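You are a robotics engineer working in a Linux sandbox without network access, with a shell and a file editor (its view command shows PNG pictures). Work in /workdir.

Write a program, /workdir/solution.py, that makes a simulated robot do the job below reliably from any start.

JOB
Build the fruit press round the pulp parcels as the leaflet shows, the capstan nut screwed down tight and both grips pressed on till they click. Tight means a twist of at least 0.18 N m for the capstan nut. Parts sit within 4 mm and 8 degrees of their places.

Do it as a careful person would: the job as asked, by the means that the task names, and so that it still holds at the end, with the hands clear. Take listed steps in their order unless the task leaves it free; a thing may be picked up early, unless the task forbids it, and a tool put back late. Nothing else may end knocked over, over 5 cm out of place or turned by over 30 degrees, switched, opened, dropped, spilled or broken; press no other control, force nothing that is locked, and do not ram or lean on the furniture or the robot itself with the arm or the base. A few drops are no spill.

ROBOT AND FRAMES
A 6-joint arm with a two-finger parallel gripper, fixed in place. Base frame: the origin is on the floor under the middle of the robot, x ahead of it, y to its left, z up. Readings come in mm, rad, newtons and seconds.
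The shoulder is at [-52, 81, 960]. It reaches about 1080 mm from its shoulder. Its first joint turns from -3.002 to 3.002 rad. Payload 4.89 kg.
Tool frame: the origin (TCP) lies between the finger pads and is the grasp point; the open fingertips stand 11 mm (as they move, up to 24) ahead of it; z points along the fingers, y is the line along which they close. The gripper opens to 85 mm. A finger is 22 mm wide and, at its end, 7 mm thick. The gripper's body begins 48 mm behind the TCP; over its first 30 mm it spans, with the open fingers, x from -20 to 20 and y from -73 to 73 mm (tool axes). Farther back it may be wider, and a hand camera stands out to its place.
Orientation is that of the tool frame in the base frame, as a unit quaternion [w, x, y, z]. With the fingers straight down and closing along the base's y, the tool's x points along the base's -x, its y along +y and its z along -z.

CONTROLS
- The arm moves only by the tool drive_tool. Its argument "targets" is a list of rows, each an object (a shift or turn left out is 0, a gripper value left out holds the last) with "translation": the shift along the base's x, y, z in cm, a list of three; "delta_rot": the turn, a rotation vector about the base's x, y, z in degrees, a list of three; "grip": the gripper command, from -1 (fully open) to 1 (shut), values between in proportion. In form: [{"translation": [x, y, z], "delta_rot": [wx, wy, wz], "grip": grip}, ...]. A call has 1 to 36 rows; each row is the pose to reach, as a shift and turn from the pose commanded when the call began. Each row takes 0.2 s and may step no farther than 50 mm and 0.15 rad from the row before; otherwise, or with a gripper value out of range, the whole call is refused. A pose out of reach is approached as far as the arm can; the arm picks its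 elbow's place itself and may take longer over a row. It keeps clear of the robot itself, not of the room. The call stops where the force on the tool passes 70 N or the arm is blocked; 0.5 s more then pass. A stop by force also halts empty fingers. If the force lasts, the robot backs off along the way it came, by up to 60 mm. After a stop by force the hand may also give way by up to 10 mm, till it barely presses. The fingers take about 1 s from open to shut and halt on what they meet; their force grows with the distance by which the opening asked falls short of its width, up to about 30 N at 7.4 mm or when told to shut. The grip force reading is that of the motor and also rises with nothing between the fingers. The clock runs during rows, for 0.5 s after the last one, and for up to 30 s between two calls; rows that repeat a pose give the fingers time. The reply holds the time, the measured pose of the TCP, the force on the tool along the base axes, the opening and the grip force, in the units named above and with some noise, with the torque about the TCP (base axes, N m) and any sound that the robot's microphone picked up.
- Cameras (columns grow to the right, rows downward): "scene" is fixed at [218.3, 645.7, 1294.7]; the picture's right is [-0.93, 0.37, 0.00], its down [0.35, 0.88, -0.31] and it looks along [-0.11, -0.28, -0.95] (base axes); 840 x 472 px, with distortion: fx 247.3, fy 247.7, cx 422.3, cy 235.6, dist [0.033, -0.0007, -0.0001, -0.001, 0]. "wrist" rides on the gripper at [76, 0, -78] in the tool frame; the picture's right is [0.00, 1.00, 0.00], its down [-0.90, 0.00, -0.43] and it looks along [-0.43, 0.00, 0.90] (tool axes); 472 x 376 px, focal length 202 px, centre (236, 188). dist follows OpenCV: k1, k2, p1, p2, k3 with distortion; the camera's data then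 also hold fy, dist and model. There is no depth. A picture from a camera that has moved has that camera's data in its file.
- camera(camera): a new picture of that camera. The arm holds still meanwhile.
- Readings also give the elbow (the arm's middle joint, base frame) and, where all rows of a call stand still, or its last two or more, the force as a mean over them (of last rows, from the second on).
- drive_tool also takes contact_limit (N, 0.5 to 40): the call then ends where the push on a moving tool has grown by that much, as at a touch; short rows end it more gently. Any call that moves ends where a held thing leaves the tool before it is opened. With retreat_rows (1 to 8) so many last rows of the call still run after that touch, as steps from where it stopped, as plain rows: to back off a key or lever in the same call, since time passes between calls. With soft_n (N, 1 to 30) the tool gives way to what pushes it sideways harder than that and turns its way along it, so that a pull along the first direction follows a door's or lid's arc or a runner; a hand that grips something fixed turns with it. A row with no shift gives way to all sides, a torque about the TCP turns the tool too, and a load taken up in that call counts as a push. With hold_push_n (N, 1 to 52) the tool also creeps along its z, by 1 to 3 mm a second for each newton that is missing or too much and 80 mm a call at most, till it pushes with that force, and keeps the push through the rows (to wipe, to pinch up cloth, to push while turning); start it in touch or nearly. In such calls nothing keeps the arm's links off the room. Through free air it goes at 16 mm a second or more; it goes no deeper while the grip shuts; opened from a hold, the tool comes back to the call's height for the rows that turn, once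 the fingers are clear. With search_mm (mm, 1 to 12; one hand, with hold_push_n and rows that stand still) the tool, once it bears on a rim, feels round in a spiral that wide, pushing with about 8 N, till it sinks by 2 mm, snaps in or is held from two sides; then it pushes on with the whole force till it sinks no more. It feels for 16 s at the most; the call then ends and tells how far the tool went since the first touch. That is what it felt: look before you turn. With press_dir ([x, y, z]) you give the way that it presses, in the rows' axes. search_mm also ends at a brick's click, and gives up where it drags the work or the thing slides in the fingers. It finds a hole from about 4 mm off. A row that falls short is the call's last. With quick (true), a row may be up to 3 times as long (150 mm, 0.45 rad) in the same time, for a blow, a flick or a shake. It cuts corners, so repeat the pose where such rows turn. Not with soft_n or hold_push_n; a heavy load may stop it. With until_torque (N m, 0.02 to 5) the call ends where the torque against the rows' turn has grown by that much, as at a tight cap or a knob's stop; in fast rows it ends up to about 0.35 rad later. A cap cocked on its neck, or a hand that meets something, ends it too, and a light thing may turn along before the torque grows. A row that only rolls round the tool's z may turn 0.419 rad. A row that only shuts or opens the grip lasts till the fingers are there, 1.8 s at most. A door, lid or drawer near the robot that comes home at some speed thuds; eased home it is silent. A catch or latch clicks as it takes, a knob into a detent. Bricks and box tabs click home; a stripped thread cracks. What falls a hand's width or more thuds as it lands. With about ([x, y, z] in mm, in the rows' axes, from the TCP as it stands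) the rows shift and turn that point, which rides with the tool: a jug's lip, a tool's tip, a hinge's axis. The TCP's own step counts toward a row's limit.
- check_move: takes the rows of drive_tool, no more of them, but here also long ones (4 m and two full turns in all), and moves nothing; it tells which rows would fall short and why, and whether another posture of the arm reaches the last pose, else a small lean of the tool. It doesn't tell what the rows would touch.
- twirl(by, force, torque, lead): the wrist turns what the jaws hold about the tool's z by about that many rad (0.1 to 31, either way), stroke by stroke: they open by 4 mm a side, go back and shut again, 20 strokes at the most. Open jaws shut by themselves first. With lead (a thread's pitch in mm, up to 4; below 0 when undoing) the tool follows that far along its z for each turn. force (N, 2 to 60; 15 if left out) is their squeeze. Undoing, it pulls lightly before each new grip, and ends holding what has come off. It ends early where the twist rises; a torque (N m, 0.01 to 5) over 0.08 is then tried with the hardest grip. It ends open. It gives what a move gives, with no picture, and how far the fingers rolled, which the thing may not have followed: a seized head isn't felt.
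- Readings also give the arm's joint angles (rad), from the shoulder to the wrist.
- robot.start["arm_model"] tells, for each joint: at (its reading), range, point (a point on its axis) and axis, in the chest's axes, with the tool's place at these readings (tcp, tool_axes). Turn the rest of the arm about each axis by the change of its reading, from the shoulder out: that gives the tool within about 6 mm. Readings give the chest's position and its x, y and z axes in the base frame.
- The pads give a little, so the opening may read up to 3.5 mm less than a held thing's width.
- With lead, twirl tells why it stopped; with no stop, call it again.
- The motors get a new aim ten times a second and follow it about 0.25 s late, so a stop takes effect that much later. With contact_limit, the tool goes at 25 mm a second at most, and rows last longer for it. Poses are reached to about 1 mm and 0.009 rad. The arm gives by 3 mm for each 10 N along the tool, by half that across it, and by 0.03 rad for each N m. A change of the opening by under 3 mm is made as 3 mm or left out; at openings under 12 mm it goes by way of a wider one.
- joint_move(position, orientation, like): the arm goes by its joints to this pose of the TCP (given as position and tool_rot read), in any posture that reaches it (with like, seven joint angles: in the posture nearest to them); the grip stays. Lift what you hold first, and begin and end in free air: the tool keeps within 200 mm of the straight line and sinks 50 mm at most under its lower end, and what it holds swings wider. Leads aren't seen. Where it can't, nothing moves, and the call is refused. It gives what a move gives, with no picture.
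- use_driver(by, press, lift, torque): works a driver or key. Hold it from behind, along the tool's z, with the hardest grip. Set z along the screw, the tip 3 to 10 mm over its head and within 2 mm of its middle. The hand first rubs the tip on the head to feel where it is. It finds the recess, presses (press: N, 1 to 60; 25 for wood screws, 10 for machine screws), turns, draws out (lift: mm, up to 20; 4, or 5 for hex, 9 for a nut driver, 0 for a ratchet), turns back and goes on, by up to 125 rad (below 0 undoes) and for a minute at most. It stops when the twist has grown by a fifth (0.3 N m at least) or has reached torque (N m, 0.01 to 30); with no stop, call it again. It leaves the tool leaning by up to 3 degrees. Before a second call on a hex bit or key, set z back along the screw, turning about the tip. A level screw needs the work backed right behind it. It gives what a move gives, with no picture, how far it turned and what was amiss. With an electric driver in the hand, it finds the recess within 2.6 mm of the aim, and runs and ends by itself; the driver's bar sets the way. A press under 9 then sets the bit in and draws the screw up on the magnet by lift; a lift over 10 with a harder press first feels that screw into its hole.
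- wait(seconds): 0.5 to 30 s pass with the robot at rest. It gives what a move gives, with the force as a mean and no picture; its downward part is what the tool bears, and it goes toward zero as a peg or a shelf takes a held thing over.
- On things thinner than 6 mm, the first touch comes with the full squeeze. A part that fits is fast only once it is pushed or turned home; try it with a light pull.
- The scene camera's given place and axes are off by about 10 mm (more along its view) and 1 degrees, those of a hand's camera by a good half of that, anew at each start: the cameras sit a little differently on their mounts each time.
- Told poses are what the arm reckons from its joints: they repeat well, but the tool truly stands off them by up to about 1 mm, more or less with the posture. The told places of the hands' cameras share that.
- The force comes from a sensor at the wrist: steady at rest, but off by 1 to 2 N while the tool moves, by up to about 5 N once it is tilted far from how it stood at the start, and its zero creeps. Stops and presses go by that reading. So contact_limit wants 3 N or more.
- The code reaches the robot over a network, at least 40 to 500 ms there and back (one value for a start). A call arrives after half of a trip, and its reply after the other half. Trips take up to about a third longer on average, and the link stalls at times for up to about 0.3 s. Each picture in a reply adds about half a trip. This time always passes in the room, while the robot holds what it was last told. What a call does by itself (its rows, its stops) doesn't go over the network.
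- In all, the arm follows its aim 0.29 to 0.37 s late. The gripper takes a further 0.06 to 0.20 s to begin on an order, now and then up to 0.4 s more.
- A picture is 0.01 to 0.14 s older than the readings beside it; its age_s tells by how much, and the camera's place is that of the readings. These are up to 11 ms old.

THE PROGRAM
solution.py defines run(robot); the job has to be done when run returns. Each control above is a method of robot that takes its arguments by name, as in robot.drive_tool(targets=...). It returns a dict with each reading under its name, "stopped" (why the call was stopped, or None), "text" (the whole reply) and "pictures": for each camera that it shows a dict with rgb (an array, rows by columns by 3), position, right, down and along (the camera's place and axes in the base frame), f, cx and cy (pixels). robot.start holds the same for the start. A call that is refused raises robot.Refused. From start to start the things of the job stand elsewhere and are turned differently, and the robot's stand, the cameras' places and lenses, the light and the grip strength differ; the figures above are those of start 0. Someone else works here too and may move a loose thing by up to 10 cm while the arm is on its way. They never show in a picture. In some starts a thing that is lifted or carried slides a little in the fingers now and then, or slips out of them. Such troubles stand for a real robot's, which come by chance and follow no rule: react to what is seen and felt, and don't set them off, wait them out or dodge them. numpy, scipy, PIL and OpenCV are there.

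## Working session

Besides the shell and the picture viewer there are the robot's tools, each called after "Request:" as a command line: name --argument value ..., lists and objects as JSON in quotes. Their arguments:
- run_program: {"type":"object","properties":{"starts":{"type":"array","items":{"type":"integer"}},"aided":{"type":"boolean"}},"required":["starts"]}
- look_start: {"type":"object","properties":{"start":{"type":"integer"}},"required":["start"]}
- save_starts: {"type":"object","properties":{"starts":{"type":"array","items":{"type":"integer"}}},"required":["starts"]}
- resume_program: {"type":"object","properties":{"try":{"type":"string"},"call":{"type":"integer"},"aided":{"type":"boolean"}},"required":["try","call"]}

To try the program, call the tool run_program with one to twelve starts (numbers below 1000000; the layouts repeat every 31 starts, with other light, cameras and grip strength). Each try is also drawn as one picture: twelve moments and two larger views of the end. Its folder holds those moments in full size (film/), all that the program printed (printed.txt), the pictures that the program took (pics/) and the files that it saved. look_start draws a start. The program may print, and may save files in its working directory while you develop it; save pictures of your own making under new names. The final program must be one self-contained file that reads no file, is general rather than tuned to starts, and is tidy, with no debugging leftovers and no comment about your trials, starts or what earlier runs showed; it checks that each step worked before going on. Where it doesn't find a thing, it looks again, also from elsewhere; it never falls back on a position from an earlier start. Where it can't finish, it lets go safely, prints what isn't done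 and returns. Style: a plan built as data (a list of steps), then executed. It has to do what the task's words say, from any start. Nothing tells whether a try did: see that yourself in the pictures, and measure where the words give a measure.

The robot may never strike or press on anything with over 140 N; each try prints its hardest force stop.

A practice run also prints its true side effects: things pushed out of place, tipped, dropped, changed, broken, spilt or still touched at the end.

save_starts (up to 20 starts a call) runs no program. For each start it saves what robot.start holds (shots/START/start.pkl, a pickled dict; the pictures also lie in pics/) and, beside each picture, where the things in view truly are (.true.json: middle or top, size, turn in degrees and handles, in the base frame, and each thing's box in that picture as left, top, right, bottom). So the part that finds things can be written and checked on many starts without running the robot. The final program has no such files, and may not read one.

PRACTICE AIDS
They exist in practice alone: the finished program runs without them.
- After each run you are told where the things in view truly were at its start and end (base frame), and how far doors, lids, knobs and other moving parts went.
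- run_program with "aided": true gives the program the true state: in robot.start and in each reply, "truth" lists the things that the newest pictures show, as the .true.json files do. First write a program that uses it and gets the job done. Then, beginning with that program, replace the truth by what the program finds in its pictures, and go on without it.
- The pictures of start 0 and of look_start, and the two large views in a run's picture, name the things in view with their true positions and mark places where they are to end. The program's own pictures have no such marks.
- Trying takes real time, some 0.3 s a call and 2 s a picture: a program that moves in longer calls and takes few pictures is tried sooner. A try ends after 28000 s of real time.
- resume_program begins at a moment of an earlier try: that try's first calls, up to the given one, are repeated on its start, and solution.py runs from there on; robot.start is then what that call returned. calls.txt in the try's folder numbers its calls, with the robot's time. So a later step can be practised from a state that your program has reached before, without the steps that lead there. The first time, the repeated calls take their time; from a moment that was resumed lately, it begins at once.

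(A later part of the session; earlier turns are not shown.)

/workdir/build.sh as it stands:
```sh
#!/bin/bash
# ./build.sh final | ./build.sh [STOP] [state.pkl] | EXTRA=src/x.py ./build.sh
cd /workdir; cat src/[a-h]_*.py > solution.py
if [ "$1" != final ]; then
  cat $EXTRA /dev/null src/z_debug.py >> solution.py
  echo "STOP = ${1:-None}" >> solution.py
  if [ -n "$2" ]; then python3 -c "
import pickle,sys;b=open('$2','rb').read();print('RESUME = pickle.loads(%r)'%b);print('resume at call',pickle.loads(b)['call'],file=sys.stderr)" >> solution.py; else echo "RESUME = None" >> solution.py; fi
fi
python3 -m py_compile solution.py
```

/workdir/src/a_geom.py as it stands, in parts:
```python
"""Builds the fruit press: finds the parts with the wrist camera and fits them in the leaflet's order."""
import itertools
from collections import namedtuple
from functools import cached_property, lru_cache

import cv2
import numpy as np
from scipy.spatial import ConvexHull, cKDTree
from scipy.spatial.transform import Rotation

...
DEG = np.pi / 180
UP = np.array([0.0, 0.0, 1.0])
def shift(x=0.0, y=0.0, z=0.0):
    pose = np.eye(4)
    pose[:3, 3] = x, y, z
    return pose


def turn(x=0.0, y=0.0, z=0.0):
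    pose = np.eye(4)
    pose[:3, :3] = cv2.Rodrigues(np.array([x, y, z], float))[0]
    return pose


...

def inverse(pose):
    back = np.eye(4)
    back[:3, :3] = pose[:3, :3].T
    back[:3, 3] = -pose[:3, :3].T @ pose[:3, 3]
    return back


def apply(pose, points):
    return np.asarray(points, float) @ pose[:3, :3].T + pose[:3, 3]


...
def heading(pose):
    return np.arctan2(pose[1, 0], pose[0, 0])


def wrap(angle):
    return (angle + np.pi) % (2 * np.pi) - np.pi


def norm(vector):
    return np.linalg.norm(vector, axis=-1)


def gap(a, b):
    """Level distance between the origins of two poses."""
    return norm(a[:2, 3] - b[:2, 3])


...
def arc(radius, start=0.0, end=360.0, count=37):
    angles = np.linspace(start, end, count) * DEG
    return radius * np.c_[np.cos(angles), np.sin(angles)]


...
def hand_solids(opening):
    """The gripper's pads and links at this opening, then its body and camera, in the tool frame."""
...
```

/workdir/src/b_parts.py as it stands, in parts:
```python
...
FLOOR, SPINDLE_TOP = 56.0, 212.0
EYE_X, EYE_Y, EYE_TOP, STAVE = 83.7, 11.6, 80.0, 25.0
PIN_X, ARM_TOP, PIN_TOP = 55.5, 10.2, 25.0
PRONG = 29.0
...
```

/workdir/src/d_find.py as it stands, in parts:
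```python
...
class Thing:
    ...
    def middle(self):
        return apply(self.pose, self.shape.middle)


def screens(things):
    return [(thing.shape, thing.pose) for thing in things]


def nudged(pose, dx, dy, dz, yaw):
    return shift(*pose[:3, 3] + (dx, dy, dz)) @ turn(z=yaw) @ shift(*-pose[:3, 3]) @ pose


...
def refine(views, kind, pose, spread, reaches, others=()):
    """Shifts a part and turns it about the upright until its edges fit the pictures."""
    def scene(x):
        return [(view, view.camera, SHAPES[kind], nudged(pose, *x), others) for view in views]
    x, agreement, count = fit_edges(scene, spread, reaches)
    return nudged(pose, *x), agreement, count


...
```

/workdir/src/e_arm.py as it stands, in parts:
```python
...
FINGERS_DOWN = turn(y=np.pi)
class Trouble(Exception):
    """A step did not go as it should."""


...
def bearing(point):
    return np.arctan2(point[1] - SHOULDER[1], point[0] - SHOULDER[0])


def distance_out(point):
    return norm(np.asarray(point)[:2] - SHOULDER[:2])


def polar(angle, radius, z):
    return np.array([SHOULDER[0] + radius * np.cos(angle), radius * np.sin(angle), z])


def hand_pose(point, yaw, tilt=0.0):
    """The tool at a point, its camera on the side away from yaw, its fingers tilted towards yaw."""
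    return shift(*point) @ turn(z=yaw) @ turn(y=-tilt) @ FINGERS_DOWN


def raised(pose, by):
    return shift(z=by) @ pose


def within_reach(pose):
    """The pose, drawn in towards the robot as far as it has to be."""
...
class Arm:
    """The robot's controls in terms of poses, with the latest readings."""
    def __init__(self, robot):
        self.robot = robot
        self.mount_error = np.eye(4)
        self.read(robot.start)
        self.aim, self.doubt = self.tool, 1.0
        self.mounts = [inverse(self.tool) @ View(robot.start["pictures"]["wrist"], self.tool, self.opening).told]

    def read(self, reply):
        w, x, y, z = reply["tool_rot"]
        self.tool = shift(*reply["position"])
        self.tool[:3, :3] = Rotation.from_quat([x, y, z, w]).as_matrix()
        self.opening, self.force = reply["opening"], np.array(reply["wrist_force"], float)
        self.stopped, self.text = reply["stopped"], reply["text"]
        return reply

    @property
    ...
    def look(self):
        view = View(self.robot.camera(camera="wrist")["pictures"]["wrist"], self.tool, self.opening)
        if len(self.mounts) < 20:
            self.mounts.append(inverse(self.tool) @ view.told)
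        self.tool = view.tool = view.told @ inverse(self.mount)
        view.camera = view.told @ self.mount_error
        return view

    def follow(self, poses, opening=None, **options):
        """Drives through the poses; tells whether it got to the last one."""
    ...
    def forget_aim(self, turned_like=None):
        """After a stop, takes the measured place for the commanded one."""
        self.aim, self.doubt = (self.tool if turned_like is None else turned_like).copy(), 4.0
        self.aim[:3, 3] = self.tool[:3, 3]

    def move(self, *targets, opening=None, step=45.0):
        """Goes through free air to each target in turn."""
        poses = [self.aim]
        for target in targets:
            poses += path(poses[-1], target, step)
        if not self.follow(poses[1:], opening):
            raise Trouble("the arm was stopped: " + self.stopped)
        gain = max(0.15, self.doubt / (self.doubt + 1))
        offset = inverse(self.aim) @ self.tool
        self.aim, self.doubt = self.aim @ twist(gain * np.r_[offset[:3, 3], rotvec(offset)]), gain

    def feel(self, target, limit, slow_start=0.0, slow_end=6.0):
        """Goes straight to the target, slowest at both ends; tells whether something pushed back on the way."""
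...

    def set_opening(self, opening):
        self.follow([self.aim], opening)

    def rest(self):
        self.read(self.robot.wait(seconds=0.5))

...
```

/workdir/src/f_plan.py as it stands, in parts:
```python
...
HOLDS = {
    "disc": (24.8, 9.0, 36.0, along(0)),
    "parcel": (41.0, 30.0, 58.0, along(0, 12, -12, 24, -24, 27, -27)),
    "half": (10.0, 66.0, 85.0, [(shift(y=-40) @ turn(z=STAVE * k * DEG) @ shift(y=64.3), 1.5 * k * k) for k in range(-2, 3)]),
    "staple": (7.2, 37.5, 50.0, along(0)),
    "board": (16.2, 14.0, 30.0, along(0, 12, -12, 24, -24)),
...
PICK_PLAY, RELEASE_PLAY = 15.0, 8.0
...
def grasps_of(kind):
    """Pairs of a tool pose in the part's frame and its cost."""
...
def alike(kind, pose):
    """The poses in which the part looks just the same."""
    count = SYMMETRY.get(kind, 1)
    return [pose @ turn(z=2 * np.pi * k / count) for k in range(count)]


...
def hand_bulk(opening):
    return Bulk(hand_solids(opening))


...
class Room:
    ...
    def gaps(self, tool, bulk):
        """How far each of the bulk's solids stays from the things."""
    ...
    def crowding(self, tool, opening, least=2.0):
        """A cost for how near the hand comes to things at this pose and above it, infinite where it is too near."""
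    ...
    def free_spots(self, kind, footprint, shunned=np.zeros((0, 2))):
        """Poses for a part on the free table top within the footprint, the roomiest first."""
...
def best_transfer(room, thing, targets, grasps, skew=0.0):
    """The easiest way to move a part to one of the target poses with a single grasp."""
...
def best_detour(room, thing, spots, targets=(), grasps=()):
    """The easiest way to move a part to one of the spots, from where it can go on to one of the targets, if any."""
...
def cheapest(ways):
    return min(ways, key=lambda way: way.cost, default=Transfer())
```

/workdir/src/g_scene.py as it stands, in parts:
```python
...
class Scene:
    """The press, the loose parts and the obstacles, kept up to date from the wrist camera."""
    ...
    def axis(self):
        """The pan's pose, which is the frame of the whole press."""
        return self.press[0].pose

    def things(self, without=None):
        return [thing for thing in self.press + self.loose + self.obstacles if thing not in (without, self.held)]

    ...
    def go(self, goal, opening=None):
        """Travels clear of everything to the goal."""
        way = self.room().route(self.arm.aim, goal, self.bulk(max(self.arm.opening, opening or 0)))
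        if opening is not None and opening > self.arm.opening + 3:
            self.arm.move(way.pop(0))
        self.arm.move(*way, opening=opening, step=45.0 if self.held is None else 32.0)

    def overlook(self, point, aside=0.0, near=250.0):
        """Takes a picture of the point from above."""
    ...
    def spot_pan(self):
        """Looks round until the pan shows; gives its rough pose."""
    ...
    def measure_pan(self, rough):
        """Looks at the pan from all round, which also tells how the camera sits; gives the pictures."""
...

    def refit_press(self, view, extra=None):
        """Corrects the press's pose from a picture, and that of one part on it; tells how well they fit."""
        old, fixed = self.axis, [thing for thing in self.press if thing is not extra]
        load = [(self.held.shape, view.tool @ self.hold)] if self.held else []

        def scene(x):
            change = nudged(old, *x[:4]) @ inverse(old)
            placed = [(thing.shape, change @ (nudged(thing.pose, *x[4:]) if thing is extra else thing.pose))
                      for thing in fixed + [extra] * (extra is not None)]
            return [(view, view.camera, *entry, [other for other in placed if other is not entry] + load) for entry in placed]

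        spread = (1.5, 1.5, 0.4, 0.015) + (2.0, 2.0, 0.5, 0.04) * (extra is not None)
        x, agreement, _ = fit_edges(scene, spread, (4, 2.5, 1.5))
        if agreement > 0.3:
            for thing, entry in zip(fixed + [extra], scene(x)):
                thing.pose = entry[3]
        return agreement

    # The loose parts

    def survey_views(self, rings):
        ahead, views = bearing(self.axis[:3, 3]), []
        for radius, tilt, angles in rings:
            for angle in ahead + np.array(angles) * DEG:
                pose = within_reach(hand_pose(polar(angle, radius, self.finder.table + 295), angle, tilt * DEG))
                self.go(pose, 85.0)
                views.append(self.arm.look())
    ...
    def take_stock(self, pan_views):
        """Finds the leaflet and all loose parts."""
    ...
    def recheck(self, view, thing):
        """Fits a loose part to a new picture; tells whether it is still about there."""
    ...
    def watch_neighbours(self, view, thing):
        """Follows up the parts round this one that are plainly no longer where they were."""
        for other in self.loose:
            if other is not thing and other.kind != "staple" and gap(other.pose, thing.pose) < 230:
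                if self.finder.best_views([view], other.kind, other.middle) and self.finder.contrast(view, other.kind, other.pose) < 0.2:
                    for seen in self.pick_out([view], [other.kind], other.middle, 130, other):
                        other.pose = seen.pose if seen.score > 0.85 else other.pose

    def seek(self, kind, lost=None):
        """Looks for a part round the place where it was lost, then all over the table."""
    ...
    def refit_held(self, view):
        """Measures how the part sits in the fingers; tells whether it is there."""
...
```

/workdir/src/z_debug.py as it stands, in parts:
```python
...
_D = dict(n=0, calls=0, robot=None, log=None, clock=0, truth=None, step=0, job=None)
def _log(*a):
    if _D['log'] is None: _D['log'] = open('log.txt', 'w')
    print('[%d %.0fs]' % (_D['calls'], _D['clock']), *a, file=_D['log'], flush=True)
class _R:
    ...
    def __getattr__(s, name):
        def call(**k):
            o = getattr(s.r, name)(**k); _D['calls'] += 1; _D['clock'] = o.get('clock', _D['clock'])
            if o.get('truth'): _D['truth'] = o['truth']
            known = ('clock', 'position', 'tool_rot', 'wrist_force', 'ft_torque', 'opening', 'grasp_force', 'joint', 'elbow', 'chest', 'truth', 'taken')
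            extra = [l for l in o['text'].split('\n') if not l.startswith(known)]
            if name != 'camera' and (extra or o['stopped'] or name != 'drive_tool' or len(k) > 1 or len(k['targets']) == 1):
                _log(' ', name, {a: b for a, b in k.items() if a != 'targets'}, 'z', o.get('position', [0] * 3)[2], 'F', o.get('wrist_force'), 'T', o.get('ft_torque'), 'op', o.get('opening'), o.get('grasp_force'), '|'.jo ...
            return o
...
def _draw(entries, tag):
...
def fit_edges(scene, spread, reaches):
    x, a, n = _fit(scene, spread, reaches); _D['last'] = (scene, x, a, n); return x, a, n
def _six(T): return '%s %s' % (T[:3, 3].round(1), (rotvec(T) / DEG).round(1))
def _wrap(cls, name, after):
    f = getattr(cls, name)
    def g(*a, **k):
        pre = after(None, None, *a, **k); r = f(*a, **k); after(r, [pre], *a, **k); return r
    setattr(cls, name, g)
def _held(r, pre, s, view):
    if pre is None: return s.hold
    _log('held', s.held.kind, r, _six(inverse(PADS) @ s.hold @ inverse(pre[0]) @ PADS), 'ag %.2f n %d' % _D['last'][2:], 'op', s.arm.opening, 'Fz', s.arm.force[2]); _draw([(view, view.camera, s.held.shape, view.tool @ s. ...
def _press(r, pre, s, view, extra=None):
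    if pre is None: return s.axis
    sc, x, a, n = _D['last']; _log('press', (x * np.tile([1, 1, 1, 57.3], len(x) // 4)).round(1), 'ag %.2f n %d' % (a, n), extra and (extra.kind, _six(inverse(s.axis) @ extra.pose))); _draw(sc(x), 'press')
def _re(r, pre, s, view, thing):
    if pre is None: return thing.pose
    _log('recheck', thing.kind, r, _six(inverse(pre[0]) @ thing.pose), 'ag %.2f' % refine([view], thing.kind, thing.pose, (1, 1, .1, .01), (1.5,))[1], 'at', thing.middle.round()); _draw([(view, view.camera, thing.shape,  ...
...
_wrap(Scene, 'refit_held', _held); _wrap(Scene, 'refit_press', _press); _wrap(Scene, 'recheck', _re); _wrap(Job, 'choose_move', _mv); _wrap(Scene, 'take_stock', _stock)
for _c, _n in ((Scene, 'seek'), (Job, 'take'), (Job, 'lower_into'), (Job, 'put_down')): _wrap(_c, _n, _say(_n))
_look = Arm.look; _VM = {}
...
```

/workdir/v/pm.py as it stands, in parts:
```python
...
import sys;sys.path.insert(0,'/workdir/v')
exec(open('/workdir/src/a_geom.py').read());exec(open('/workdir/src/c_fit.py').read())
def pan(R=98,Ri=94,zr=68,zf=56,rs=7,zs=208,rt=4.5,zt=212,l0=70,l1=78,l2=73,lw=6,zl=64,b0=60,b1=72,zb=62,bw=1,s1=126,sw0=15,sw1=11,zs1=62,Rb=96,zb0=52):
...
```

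```bash
cd /workdir && cp -r src src_bak1 && python3 - <<'E'
p='src/e_arm.py';s=open(p).read()
s=s.replace('''    """A step did not go as it should."""
''','''    """A step can't be done."""


class Setback(Trouble):
    """Something went wrong that another go may mend."""
''')
s=s.replace('''        self.mount_error = np.eye(4)
        self.read(robot.start)''','''        self.mount_error, self.clicks = np.eye(4), 0
        self.read(robot.start)''')
s=s.replace('''        self.opening, self.force = reply["opening"], np.array(reply["wrist_force"], float)
        self.stopped, self.text = reply["stopped"], reply["text"]
        return reply
''','''        self.opening, self.stopped = reply["opening"], reply.get("stopped")
        self.clicks += bool(re.search(r"heard:.*(snap|click)", reply.get("text", "")))
''')
s=s.replace('raise Trouble("the arm was stopped: " + self.stopped)','raise Setback("the arm was stopped: " + self.stopped)')
s=s.replace('''    def set_opening(self, opening):
''','''    def press_down(self, force, **options):
        """Bears down with this force for a second, or for as long as a search takes."""
        before = self.aim
        self.follow([before] * 5, hold_push_n=force, press_dir=[0, 0, -1], **options)
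        self.forget_aim(before)

    def twirl(self, **options):
        """Turns what is between the fingers; tells whether it got tight."""
        self.read(self.robot.twirl(**options))
        self.forget_aim()
        return "torque" in (self.stopped or "")

    def set_opening(self, opening):
''')
open(p,'w').write(s)
p='src/a_geom.py';s=open(p).read()
s=s.replace('import itertools\n','import itertools\nimport re\n')
open(p,'w').write(s)

p='src/g_scene.py';s=open(p).read()
a=s.index('    def refit_press');b=s.index('    # The loose parts')
s=s[:a]+'''    def refit_press(self, view):
        """Corrects the press's pose from a picture; tells whether it is still about there."""
        load = [(self.held.shape, view.tool @ self.hold)] if self.held else []

        def scene(x):
            change = nudged(self.axis, *x) @ inverse(self.axis)
            placed = [(thing.shape, change @ thing.pose) for thing in self.press]
            return [(view, view.camera, *entry, [other for other in placed if other is not entry] + load) for entry in placed]

        x, agreement, _ = fit_edges(scene, (1.5, 1.5, 0.4, 0.015), (4, 2.5, 1.5))
        if agreement > 0.3:
            self.move_press(nudged(self.axis, *x))
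        return agreement > 0.3

    def move_press(self, pose):
        change = pose @ inverse(self.axis)
        for thing in self.press:
            thing.pose = change @ thing.pose

    def refit_on_press(self, view, thing, starts=None, spread=(2.0, 2.0, 1.5, 0.04)):
        """Measures a part on the press; tells how well it fits the picture."""
        others = screens(self.things(thing))
        pose, agreement, _ = max((refine([view], thing.kind, start, spread, (6, 4, 2.5, 1.5), others)
                                  for start in starts or [thing.pose]), key=lambda fit: fit[1])
        if agreement > 0.35:
            thing.pose = pose
        return agreement

    def refit_nut(self, view, nut):
        """Finds how the nut is turned and how high it stands on the spindle."""
        starts = [self.axis @ shift(z=nut.pose[2, 3] - self.axis[2, 3]) @ turn(z=yaw * DEG) for yaw in range(0, 180, 9)]
        return self.refit_on_press(view, nut, starts, (0.7, 0.7, 3.0, 0.15)) > 0.35

'''+s[b:]
open(p,'w').write(s)
E
cat > src/h_job.py <<'E'


# ---------------------------------------------------------------- the job

def both_sides(pose):
    return [pose, turn(z=np.pi) @ pose]


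# A part's places in the frame of the part that carries it, the stations on its way down as (outward, upward)
# offsets, and the height over its place under which it counts as having gone in.
Seat = namedtuple("Seat", "carrier places stations entered", defaults=(2.3,))
SEATS = {
    "disc": Seat("pan", [shift(z=FLOOR)], [(0, 163), (0, 0)]),
    "parcel": Seat("pan", both_sides(shift(0, 35.3, FLOOR + 3.5)), [(5, 66), (2, 7), (0, 0)]),
    "half": Seat("pan", both_sides(shift(0, 40, FLOOR)), [(3, 93), (1.5, 14), (0.6, 0)]),
    "staple": Seat("pan", both_sides(shift(EYE_X, 0, FLOOR + EYE_TOP - PRONG) @ turn(z=np.pi / 2)), [(0, 36), (0, 0)]),
    "board": Seat("pan", both_sides(shift(0, 29.5, 117.6)), [(9, 32), (0, 29), (0, 0)]),
    "block": Seat("pan", both_sides(shift(24, 0, 147.4) @ turn(z=np.pi / 2)), [(1, 30), (0, 0)]),
    "plate": Seat("pan", [shift(z=171.7)], [(0, 48), (0, 0)]),
    "nut": Seat("pan", [shift(z=189.9)], [(0, 30), (0, 0)], 15.5),
    "grip": Seat("nut", both_sides(shift(PIN_X, 0, ARM_TOP)), [(0, 22), (0, 0)], 5.0),
}
TOUCH, FIRM = 6.0, 13.0
NUDGES = [(0, 0), (0, 0), (0, 0)] + [tuple(point) for point in arc(1.8, 0, 300, 6)]
PITCH, TIGHT = 2.0, 0.32
GRIP_PUSHES = (14, 22, 31, 41, 52)


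def lowest(tool, opening):
    """The height of the fingertips."""
    return apply(tool, hand_solids(opening)[0])[:, 2].min()


class Job:
    """The steps of building the press."""

    def __init__(self, robot):
        self.arm = Arm(robot)
        self.scene = Scene(self.arm)
        self.taken_at = None

    def look_round(self):
        self.scene.take_stock(self.scene.measure_pan(self.scene.spot_pan()))

    def on_press(self, kind):
        return [thing for thing in self.scene.press if thing.kind == kind]

    def free_places(self, kind):
        places = [self.on_press(SEATS[kind].carrier)[0].pose @ place for place in SEATS[kind].places]
        return [place for place in places if all(gap(thing.pose, place) > 15 for thing in self.on_press(kind))]

    def choose_move(self, kind):
        """The next move towards fitting a part of this kind, and whether it ends on the press."""
        scene = self.scene
        if not any(thing.kind == kind for thing in scene.loose):
            scene.seek(kind)
        rooms = [(thing, scene.room(thing)) for thing in scene.loose if thing.kind == kind]
        places = sorted(self.free_places(kind), key=lambda place: -distance_out(place[:3, 3]))
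        targets = [pose for place in places[:1 if kind == "grip" else 2] for pose in alike(kind, place)]
        grasps = [entry for entry in grasps_of(kind) if kind != "nut" or entry[0][2, 2] < -0.999]
        move = cheapest(best_transfer(room, thing, targets, grasps) for thing, room in rooms)
        if move.thing:
            return move, True
        move = cheapest(best_detour(room, thing, room.free_spots(kind, scene.footprint), targets, grasps) for thing, room in rooms)
        wanted = rooms[0][0]
        in_front = polar(bearing(wanted.middle), distance_out(wanted.middle) - 70, 0)[:2]
        shunned = np.vstack([in_front + arc(radius) for radius in (30, 60, 90, 120, 150)])
        for other in sorted(scene.loose, key=lambda other: norm(other.middle[:2] - in_front))[:4]:
            if not move.thing and other is not wanted and other.kind != "staple":
                room = scene.room(other)
                move = best_detour(room, other, room.free_spots(other.kind, scene.footprint, shunned))
        if not move.thing:
            raise Trouble(f"there is no way to take hold of the {kind}")
        return move, False

    # Handling

    def take(self, move):
        """Picks a part up."""
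        arm, scene, thing = self.arm, self.scene, move.thing
        planned, approach = thing.pose, inverse(thing.pose) @ move.source @ move.grasp
        tool = planned @ approach
        hover = thing.top + 22 - lowest(tool, move.opening)
        wide = scene.room(thing).gaps(raised(tool, hover), hand_bulk(85)).min() > 10
        scene.go(within_reach(raised(tool, hover)), 85.0 if wide else move.opening)
        view = arm.look()
        if not scene.recheck(view, thing):
            scene.seek(thing.kind, thing)
            raise Setback(f"the {thing.kind} was not where it had been")
        scene.watch_neighbours(view, thing)
        tool = thing.pose @ approach
        if (gap(thing.pose, planned) > 7 or abs(wrap(heading(thing.pose) - heading(planned))) > 0.15
                or scene.room(thing).crowding(tool, move.opening, 1.2) == np.inf):
            raise Setback(f"the {thing.kind} needs another grasp")
        arm.move(within_reach(raised(tool, hover - 8)), opening=move.opening)
        if arm.feel(tool, TOUCH, slow_end=0):
            raise Setback(f"the hand met something on its way down to the {thing.kind}")
        arm.set_opening(0.0)
        if not -4.5 < arm.opening - HOLDS[thing.kind][0] < 5.5:
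            arm.set_opening(move.opening)
            raise Setback(f"the fingers missed the {thing.kind}")
        scene.held, scene.hold, self.taken_at = thing, inverse(move.grasp), arm.aim
        arm.move(within_reach(raised(arm.aim, 25)), step=6.0)
        self.check_hold()

    def check_hold(self):
        """Measures how the part sits in the hand; gives the picture."""
        view = self.arm.look()
        if self.arm.opening < HOLDS[self.scene.held.kind][0] - 5 or not self.scene.refit_held(view):
            raise Setback(f"the {self.scene.held.kind} has slipped")
        return view

    def rise(self, level):
        """Goes straight up till the fingertips are at this level."""
        lack = level - lowest(self.arm.aim, self.arm.opening)
        if lack > 0:
            self.arm.move(within_reach(raised(self.arm.aim, lack)), step=10.0)

    def let_go(self):
        """Opens the fingers a little and rises clear of the part."""
        arm, scene = self.arm, self.scene
        thing, scene.held = scene.held, None
        thing.pose = arm.tool @ scene.hold
        arm.set_opening(max(arm.opening, HOLDS[thing.kind][0]) + RELEASE_PLAY)
        self.rise(thing.top + 25)
        return thing

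    def put_down(self, spot):
        arm, scene = self.arm, self.scene
        scene.go(raised(spot, 25) @ inverse(scene.hold))
        self.check_hold()
        arm.move(raised(spot, 14) @ inverse(scene.hold))
        arm.feel(raised(spot, -3) @ inverse(scene.hold), TOUCH, slow_end=10)
        self.let_go().pose = spot

    def recover(self):
        """Gets back to an empty hand in free air; a part that is still held goes back where it was taken from."""
        arm, scene = self.arm, self.scene
        arm.rest()
        if scene.held and arm.opening > 3:
            scene.go(within_reach(raised(self.taken_at, 45)))
            arm.feel(raised(self.taken_at, -2), TOUCH, slow_end=12)
            thing = self.let_go()
            scene.seek(thing.kind, thing)
        elif scene.held:
            thing, scene.held = scene.held, None
            thing.pose = arm.tool @ scene.hold
            self.rise(thing.top + 25)
            scene.seek(thing.kind, thing)
        else:
            self.rise(scene.finder.table + 105)

    # Fitting

    def lower_into(self, place):
        """Brings the part in the hand down into its place on the press."""
        arm, scene = self.arm, self.scene
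        kind, local = scene.held.kind, inverse(scene.axis) @ place
        _, _, stations, entered = SEATS[kind]

        def tool_at(outward, upward, nudge=(0, 0)):
            spot = scene.axis @ local
            out = (spot - scene.axis)[:2, 3] / max(1.0, gap(spot, scene.axis))
            return shift(*outward * out + nudge, upward) @ spot @ inverse(scene.hold)

        def height():
            return (arm.tool @ scene.hold - scene.axis @ local)[2, 3]

        scene.go(tool_at(stations[0][0], stations[0][1] + 8))
        for attempt, nudge in enumerate(NUDGES):
            scene.refit_press(self.check_hold())
            if scene.room().crowding(tool_at(0, 0), HOLDS[kind][0] + RELEASE_PLAY, 0.3) == np.inf:
                raise Setback(f"the {kind} has turned too far in the fingers")
            arm.move(tool_at(*stations[0], nudge))
            if not any(arm.feel(tool_at(*station, nudge), TOUCH, slow_end=0) for station in stations[1:-1]):
                arm.feel(tool_at(stations[-1][0], -3, nudge), TOUCH, slow_start=12 if len(stations) == 2 else 6, slow_end=8)
            if height() > entered and attempt in (1, 4):
                arm.press_down(FIRM, search_mm=3)
            if height() > entered:
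                arm.feel(raised(arm.aim, -4 - height()), FIRM, slow_start=6, slow_end=8)
            if arm.opening < HOLDS[kind][0] - 5:
                raise Setback(f"the {kind} has slipped")
            if height() < entered:
                return
            arm.move(raised(arm.aim, stations[0][1] + 3 - height()), step=10.0)
        raise Setback(f"the {kind} does not go into its place")

    def bring(self, kind):
        """Fetches a part and lowers it into its place; gives that place, with the part still in the hand."""
        setbacks = []
        for _ in range(14):
            try:
                move, final = self.choose_move(kind)
                self.take(move)
                if final:
                    local = inverse(self.scene.axis) @ move.target
                    self.lower_into(move.target)
                    return self.scene.axis @ local
                self.put_down(move.target)
            except Setback as setback:
                setbacks.append(str(setback))
                self.recover()
        raise Trouble(f"the {kind} could not be fitted: " + "; ".join(sorted(set(setbacks))))

    def leave(self, place):
        """Leaves the part in the hand on the press."""
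        thing = self.let_go()
        thing.pose = shift(*thing.pose[:2, 3], place[2, 3]) @ turn(z=heading(thing.pose))
        self.scene.loose.remove(thing)
        self.scene.press.append(thing)
        return thing

    def fit(self, kind):
        """Puts a part in its place on the press and looks whether it sits there."""
        scene = self.scene
        place = self.bring(kind)
        local = inverse(scene.axis) @ place
        thing = self.leave(place)
        view = scene.overlook(thing.middle, near=230)
        scene.refit_press(view)
        scene.refit_on_press(view, thing)

    def hub_grasp(self, nut):
        """The easiest tool pose on the nut's hub with the fingers across its arms."""
        return min((pose @ grasps_of("nut")[0][0] for pose in alike("nut", nut.pose)), key=awkwardness)

    def screw_down_nut(self):
        arm, scene = self.arm, self.scene
        seat = self.bring("nut")
        nut, scene.held = scene.held, None
        nut.pose = arm.tool @ scene.hold
        over_nut = (arm.tool - nut.pose)[2, 3]
        scene.loose.remove(nut)
        scene.press.append(nut)
        for _ in range(9):
            level = arm.tool[2, 3]
            tight = arm.twirl(by=19, lead=PITCH, torque=TIGHT)
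            nut.pose = raised(nut.pose, arm.tool[2, 3] - level)
            seen = scene.refit_nut(arm.look(), nut)
            if tight and (nut.pose[2, 3] - seat[2, 3] < 2.5 or not seen):
                break
            if tight:
                arm.twirl(by=-5, lead=-PITCH)
            elif seen:
                arm.move(raised(arm.aim, min(0, nut.pose[2, 3] + over_nut + 1 - arm.aim[2, 3])))
        else:
            self.rise(nut.top + 25)
            raise Trouble("the nut does not come down tight on the plate")
        self.rise(nut.top + 25)
        view = scene.overlook(nut.middle, near=200)
        scene.refit_press(view)
        scene.refit_nut(view, nut)

    def press_on_grip(self):
        """Sets a grip on a pin and presses on its top till it clicks."""
        arm, scene = self.arm, self.scene
        clicks = arm.clicks
        grip = self.leave(self.bring("grip"))
        top = np.array([*grip.pose[:2, 3], grip.top])
        tool = hand_pose(top - lowest(FINGERS_DOWN, 0.0) * UP, bearing(top))
        scene.go(raised(tool, 22), 85.0)
        view = arm.look()
        scene.refit_press(view)
        scene.refit_on_press(view, grip)
        tool[:2, 3] = grip.pose[:2, 3]
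        arm.set_opening(0.0)
        arm.move(raised(tool, 12))
        arm.feel(raised(tool, -4), TOUCH, slow_end=10)
        for force in GRIP_PUSHES:
            if arm.clicks == clicks:
                arm.press_down(force)
        self.rise(grip.top + 25)
        if arm.clicks == clicks:
            raise Trouble("the grip did not click")

    def check_nut(self):
        """Twists the nut once more, in case the work on the grips has loosened it."""
        arm, scene = self.arm, self.scene
        nut = self.on_press("nut")[0]
        tool = self.hub_grasp(nut)
        scene.go(raised(tool, 65), HOLDS["nut"][0] + PICK_PLAY)
        scene.refit_press(arm.look())
        tool = raised(self.hub_grasp(nut), 1)
        arm.move(raised(tool, 30))
        arm.feel(tool, TOUCH, slow_end=0)
        arm.set_opening(0.0)
        tight = not arm.follow([arm.aim @ turn(z=0.015 * (row + 1)) for row in range(36)], until_torque=TIGHT)
        arm.set_opening(HOLDS["nut"][0] + RELEASE_PLAY)
        self.rise(nut.top + 60)
        if not tight:
            raise Trouble("the nut has come loose")


PLAN = [
    ("find the pan and the parts", Job.look_round),
    ("drain disc over the spindle", Job.fit, "disc"),
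    ("first pulp parcel", Job.fit, "parcel"),
    ("second pulp parcel", Job.fit, "parcel"),
    ("first basket half", Job.fit, "half"),
    ("second basket half", Job.fit, "half"),
    ("first locking staple", Job.fit, "staple"),
    ("second locking staple", Job.fit, "staple"),
    ("first pressing board", Job.fit, "board"),
    ("second pressing board", Job.fit, "board"),
    ("first pressing block", Job.fit, "block"),
    ("second pressing block", Job.fit, "block"),
    ("pressure plate", Job.fit, "plate"),
    ("capstan nut screwed down tight", Job.screw_down_nut),
    ("first grip pressed on", Job.press_on_grip),
    ("second grip pressed on", Job.press_on_grip),
    ("check that the nut is still tight", Job.check_nut),
]


def run(robot):
    job = Job(robot)
    for number, (_, action, *arguments) in enumerate(PLAN):
        try:
            action(job, *arguments)
        except (Trouble, robot.Refused) as trouble:
            print("Stopped:", trouble)
            print("Not done:", "; ".join(step[0] for step in PLAN[number:]))
            return
    print("The press is built.")
E
python3 - <<'E'
p='/workdir/src/d_find.py';s=open(p).read()
s=s.replace('''        return apply(self.pose, self.shape.middle)
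''','''        return apply(self.pose, self.shape.middle)

    @property
    def top(self):
        return apply(self.pose, self.shape.corners)[:, 2].max()
''')
open(p,'w').write(s)
p='/workdir/src/z_debug.py';s=open(p).read()
s=s.replace("'Fz', s.arm.force[2])","'Fz', _D.get('F'))").replace("            if o.get('truth')","            _D['F'] = o['wrist_force'][2] if 'wrist_force' in o else _D.get('F')\n            if o.get('truth')")
a=s.index('def _press');b=s.index('def _re(')
s=s[:a]+'''def _press(r, pre, s, view):
    if pre is None: return s.axis
    sc, x, a, n = _D['last']; _log('press', (x * [1, 1, 1, 57.3]).round(1), 'ag %.2f n %d' % (a, n)); _draw(sc(0 * x), 'press')
def _on(r, pre, s, view, thing, *a):
    if pre is None: return thing.pose
    _log('onpress', thing.kind, 'ag %.2f n %d' % (r, _D['last'][3]), _six(inverse(s.axis) @ thing.pose), 'moved', (thing.pose - pre[0])[:3, 3].round(1)); _draw([(view, view.camera, thing.shape, thing.pose, screens(s.things(thing)))], 'on')
_wrap(Scene, 'refit_on_press', _on)
def _init(s, *a): Exception.__init__(s, *a); _log('!!!!!', type(s).__name__, *a)
Trouble.__init__ = _init
def _low(r, pre, s, place):
    if pre is None: return inverse(s.scene.axis) @ place
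    _log('lowered', s.scene.held.kind, (s.arm.tool @ s.scene.hold - s.scene.axis @ pre[0])[:3, 3].round(1))
_wrap(Job, 'lower_into', _low)
'''+s[b:]
s=s.replace("((Scene, 'seek'), (Job, 'take'), (Job, 'lower_into'), (Job, 'put_down'))","((Scene, 'seek'), (Job, 'recover'), (Job, 'put_down'))")
open(p,'w').write(s)
E
./build.sh None runs/018_start1/state/13.pkl
```

```text
resume at call 254
```

Request:
resume_program --try "018_start1" --call 254

```text
start 1: the program ran to its end; ended at 783 s after 91 calls; force stops 0; side effects: none; picture: runs/022_start1/film.png
truly, at the start (base frame, mm): fruit press pan middle [763.0, 103.0, 846.0], turned -96.0 degrees; drain disc middle [618.0, 305.0, 758.0], turned -95.0 degrees; pulp parcel middle [752.0, 285.0, 769.0], turned -102.0 degrees; basket half middle [557.0, 485.0, 782.0], turned -100.0 degrees; locking staple middle [555.0, -313.0, 769.0], turned -94.0 degrees; pressing board middle [551.0, -74.0, 757.0], turned -100.0 degrees; pressing block middle [654.0, -319.0, 752.0], turned 9.0 degrees; pulp parcel middle [861.0, 372.0, 769.0], turned -63.0 degrees; basket half middle [744.0, 602.0, 782.0], turned -57.0 degrees; locking staple middle [553.0, -352.0, 769.0], turned -94.0 degrees; pressing board middle [675.0, -143.0, 757.0], turned 100.0 degrees; pressing block middle [775.0, -92.0, 752.0], turned 157.0 degrees; pressure plate middle [876.0, -249.0, 749.0], turned 13.0 degrees; capstan nut middle [811.0, -396.0, 754.0], turned -154.0 degrees; wooden grip middle [615.0, -468.0, 752.0], turned 85.0 degrees; wooden grip middle [542.0, 145.0, 752.0], turned 114.0 degrees
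truly, at the end (base frame, mm): fruit press pan middle [763.0, 103.0, 846.0], turned -96.0 degrees; basket half middle [813.0, 97.0, 837.0], turned -96.0 degrees; locking staple middle [769.0, 18.0, 872.0], turned -96.0 degrees; pressing board middle [748.0, 104.0, 874.0], turned 84.0 degrees; pressing block middle [774.0, 77.0, 899.0], turned 83.0 degrees; basket half middle [741.0, 105.0, 837.0], turned 84.0 degrees; locking staple middle [787.0, 184.0, 872.0], turned -96.0 degrees; pressing board middle [807.0, 97.0, 874.0], turned -97.0 degrees; pressing block middle [780.0, 125.0, 899.0], turned 82.0 degrees; pressure plate middle [778.0, 102.0, 920.0], turned 29.0 degrees; capstan nut middle [778.0, 101.0, 943.0], turned -137.0 degrees; wooden grip middle [818.0, 139.0, 961.0], turned 150.0 degrees; wooden grip middle [738.0, 63.0, 961.0], turned -168.0 degrees; leaflet middle [1055.0, 171.0, 873.0], turned -87.0 degrees
The press is built.
```

```bash
cd /workdir && ./lg 022 | grep -v ' {} \| wait' | cut -c1-230
```

```text
/workdir/runs/022_start1
[255 0s] ===== 13 capstan nut screwed down tight real 1 cpu 1
[255 0s] move nut True cost 0.3 tilt 0 cam low op 44 at [811. -396. 755.] r 849 cpu 0.4
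[257 487s] recheck nut True [-0.8 -0.7 -0.] [0. 0. 0.] ag 0.77 at [811. -397. 755.]
[259 491s] {cl: 6.0} z 777.4 F [-0.2, 0.2, 0.3] T [-0.02, 0.0, 0.03] op 44.0 0.0 
[262 494s] held nut True [-0.2 -0.3 0.] [0. -0.1 -0.] ag 0.74 n 427 op 28.5 Fz -2.0
[264 500s] held nut True [0.2 -0. -0.2] [-0. 0.3 -0.] ag 0.76 n 426 op 28.5 Fz -2.2
[264 500s] press [-0.4 -0.2 0.2 0.2] ag 0.56 n 2520
[266 504s] {cl: 6.0} z 977.1 F [0.7, 0.2, -2.3] T [-0.06, 0.02, 0.04] op 28.5 25.8 stopped in row 11: 
[266 504s] lowered nut [0.7 -0.3 11.9]
[267 568s] twirl {'by': 19, 'lead': 2.0, 'torque': 0.32} z 972.7 F [0.2, -0.1, -0.3] T [0.05, 0.06, 0.02] op 44.3 0.1 
[268 568s] onpress nut ag 0.74 n 488 [-0.8 0.1 196.] [0. 0. 171.8] moved [-0.6 1.1 -1.3]
[270 632s] twirl {'by': 19, 'lead': 2.0, 'torque': 0.32} z 967.3 F [-0.1, 0.0, -0.2] T [0.01, -0.01, 0.02] op 44.3 0.0 
[271 632s] onpress nut ag 0.49 n 363 [-0.6 0.3 191.4] [0. 0. 162.9] moved [0.2 -0.2 0.7]
[273 661s] twirl {'by': 19, 'lead': 2.0, 'torque': 0.32} z 966.9 F [0.1, 0.2, 0.0] T [-0.03, 0.02, 0.0] op 44.3 0.1 
[274 661s] onpress nut ag 0.64 n 486 [-0.5 0.1 190.1] [0. 0. 138.4] moved [-0.2 -0.1 -0.8]
[278 668s] press [0.3 -0. 0. -0.1] ag 0.63 n 3370
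[278 668s] onpress nut ag 0.81 n 531 [0. -0.3 190.6] [0. 0. 138.6] moved [-0.5 -0.5 0.6]
[279 670s] ===== 14 first grip pressed on real 373 cpu 5
[279 670s] move grip True cost 0.8 tilt 0 cam low op 38 at [615. -468. 751.] r 725 cpu 0.2
[281 674s] recheck grip True [0. -0.1 -0.9] [-0. 0.2 0.] ag 0.68 at [615. -467. 751.]
[283 679s] {cl: 6.0} z 767.4 F [-0.2, 0.4, 0.1] T [-0.06, -0.01, 0.02] op 38.8 0.1 
[286 682s] held grip True [-1.2 -0.2 1.8] [0.5 -2.6 -0.5] ag 0.63 n 117 op 23.6 Fz -0.6
[288 689s] held grip True [-0. -0.1 0.3] [0.2 0.5 0.7] ag 0.66 n 116 op 23.6 Fz -0.2
[288 689s] press [0.4 -1.7 -0.1 1.] ag 0.33 n 876
[290 692s] {cl: 6.0} z 985.3 F [1.1, 1.5, -0.1] T [0.02, 0.08, -0.29] op 23.6 24.9 stopped in row 8: 
[291 694s] {cl: 13.0} z 984.6 F [1.4, 1.9, -0.5] T [0.0, 0.08, -0.39] op 23.6 26.1 stopped in row 6: 
[293 695s] held grip True [0.8 -0. -1.4] [0.3 0.3 -0.3] ag 0.66 n 117 op 23.6 Fz -0.6
[293 695s] press [-0.6 0.4 0.3 -0.1] ag 0.44 n 815
[295 700s] {cl: 6.0} z 970.7 F [1.8, 2.4, 0.9] T [0.0, 0.09, -0.42] op 23.6 25.8 stopped in row 17: 
[295 700s] lowered grip [0.4 0.2 0.8]
[300 708s] press [-0.3 1. 1.1 -1.] ag 0.58 n 1644
[300 708s] onpress grip ag 0.83 n 83 [-42.1 36.3 195.2] [0. 0. 153.3] moved [0.2 -0.2 0.4]
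[303 714s] {cl: 6.0} z 1007.0 F [-0.1, 0.1, 0.8] T [0.01, -0.03, 0.02] op 0.0 21.1 stopped in row 9: 
[304 715s] {'hold_push_n': 14, 'press_dir': [0, 0, -1]} z 1006.7 F [-0.9, 0.2, 12.9] T [0.01, 0.02, 0.01] op 0.0 16.2 
[305 717s] {'hold_push_n': 22, 'press_dir': [0, 0, -1]} z 1005.8 F [-2.1, 0.1, 22.2] T [0.01, 0.11, 0.01] op 0.0 15.8 
[307 719s] ===== 15 second grip pressed on real 445 cpu 6
[307 719s] move grip True cost 0.3 tilt 0 cam low op 38 at [540. 147. 751.] r 502 cpu 0.0
[310 724s] recheck grip True [0.2 -0.3 1.3] [0. -0. -0.] ag 0.71 at [541. 145. 751.]
[312 728s] {cl: 6.0} z 766.5 F [-0.4, 0.3, -0.4] T [-0.03, -0.05, 0.01] op 38.8 0.0 
[315 731s] held grip True [-0.7 -0.1 1.1] [-0.1 -2.7 1.3] ag 0.69 n 114 op 23.6 Fz -0.5
[317 737s] held grip True [1.8 0.1 -2.5] [0.3 8.3 -0.2] ag 0.80 n 117 op 23.6 Fz 0.1
[317 737s] press [-0.3 0.8 0.1 -0.8] ag 0.27 n 752
[319 740s] {cl: 6.0} z 981.1 F [0.9, 1.5, -0.1] T [0.09, 0.02, -0.2] op 23.6 25.8 stopped in row 4: 
[320 742s] {cl: 13.0} z 970.0 F [1.3, 1.3, 2.6] T [0.11, -0.01, -0.14] op 23.6 25.6 stopped in row 11: 
[322 743s] held grip True [0.7 0.1 -1.] [-0.5 3.1 0.5] ag 0.81 n 121 op 23.6 Fz -0.2
[322 743s] press [-0.2 0.3 -0.2 -0.3] ag 0.22 n 683
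[324 746s] {cl: 6.0} z 983.1 F [1.0, 1.4, 0.4] T [0.1, 0.04, -0.19] op 23.6 26.3 stopped in row 4: 
[325 751s] {'hold_push_n': 13.0, 'press_dir': [0, 0, -1], 'search_mm': 3} z 967.0 F [1.5, 1.3, 1.0] T [0.1, -0.03, -0.16] op 23.6 26.0 
[325 751s] lowered grip [1.1 0.6 4.2]
[330 759s] press [1. 1.4 0.2 -0.2] ag 0.56 n 1729
[330 759s] onpress grip ag 0.84 n 76 [43.2 -33.1 178.3] [-0. -0. -160.1] moved [0.4 -0.7 0.3]
[333 764s] {cl: 6.0} z 1005.8 F [0.3, 0.0, 0.7] T [0.0, -0.02, 0.01] op 0.0 16.0 stopped in row 5: 
[335 766s] ===== 16 check that the nut is still tight real 519 cpu 7
[338 769s] press [-0.2 0.9 0. -0.1] ag 0.32 n 1460
[340 773s] {cl: 6.0} z 939.6 F [-0.4, 0.3, 0.5] T [-0.02, -0.05, 0.01] op 44.0 0.0 
[342 778s] {'until_torque': 0.32} z 940.4 F [1.1, -0.3, 0.0] T [0.07, 0.0, -0.09] op 30.4 25.5 stopped in row 18: the torque grew by the amount asked; the commanded pose is now the measured one
[345 783s] end real 561 cpu 7
```

View /workdir/runs/022_start1/film.png

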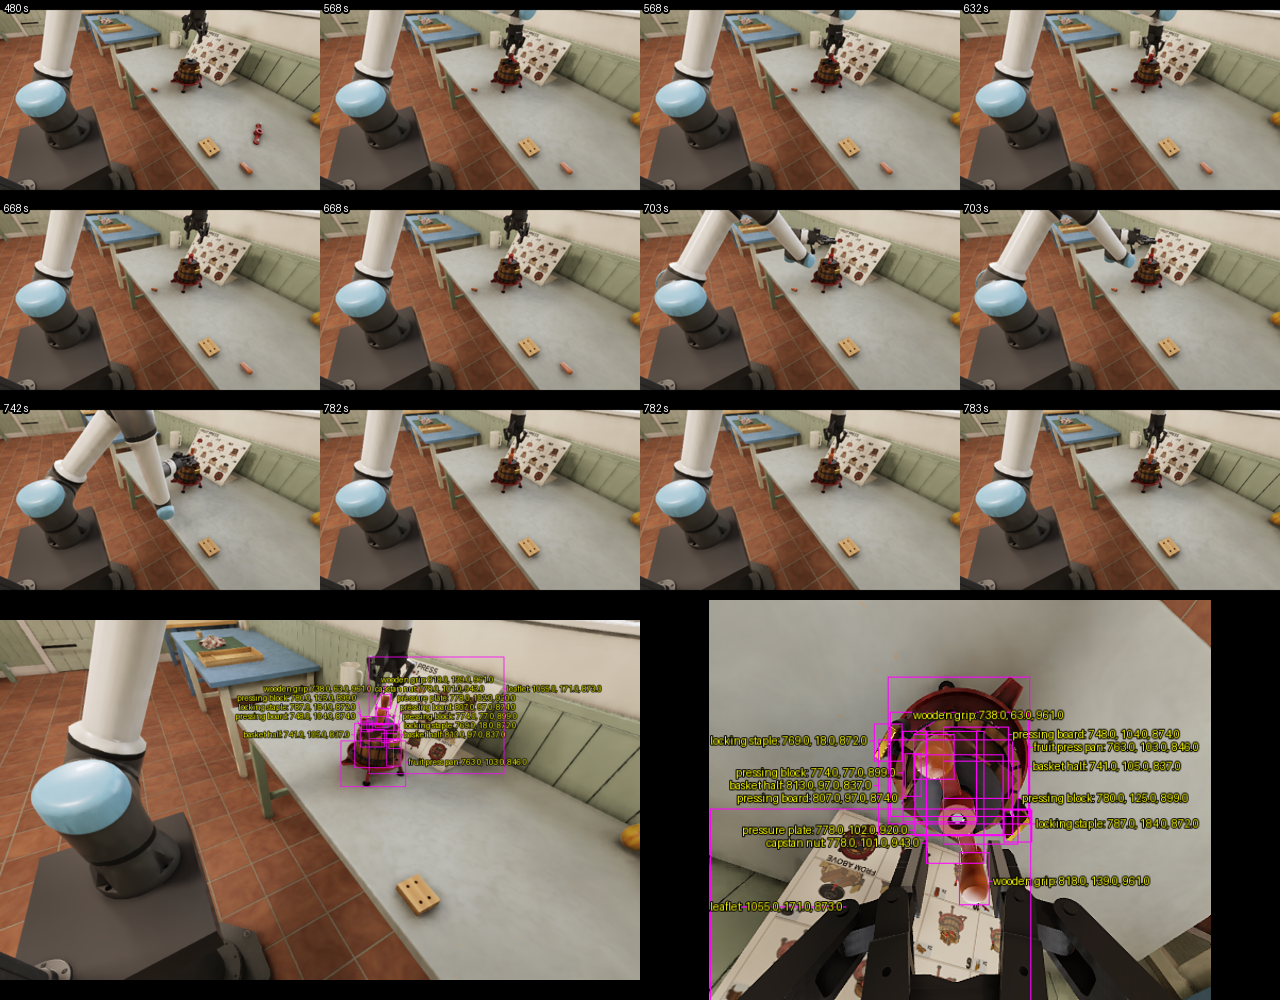

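```bash
cd /workdir && python3 - <<'E'
p='/workdir/src/a_geom.py';s=open(p).read()
a=s.index('def inverse');b=s.index('def apply')
s=s[:a]+s[b:]
s=s.replace('import numpy as np\n','import numpy as np\nfrom numpy.linalg import inv as inverse\n')
open(p,'w').write(s)
E
./build.sh
```

```text
(no output)
```

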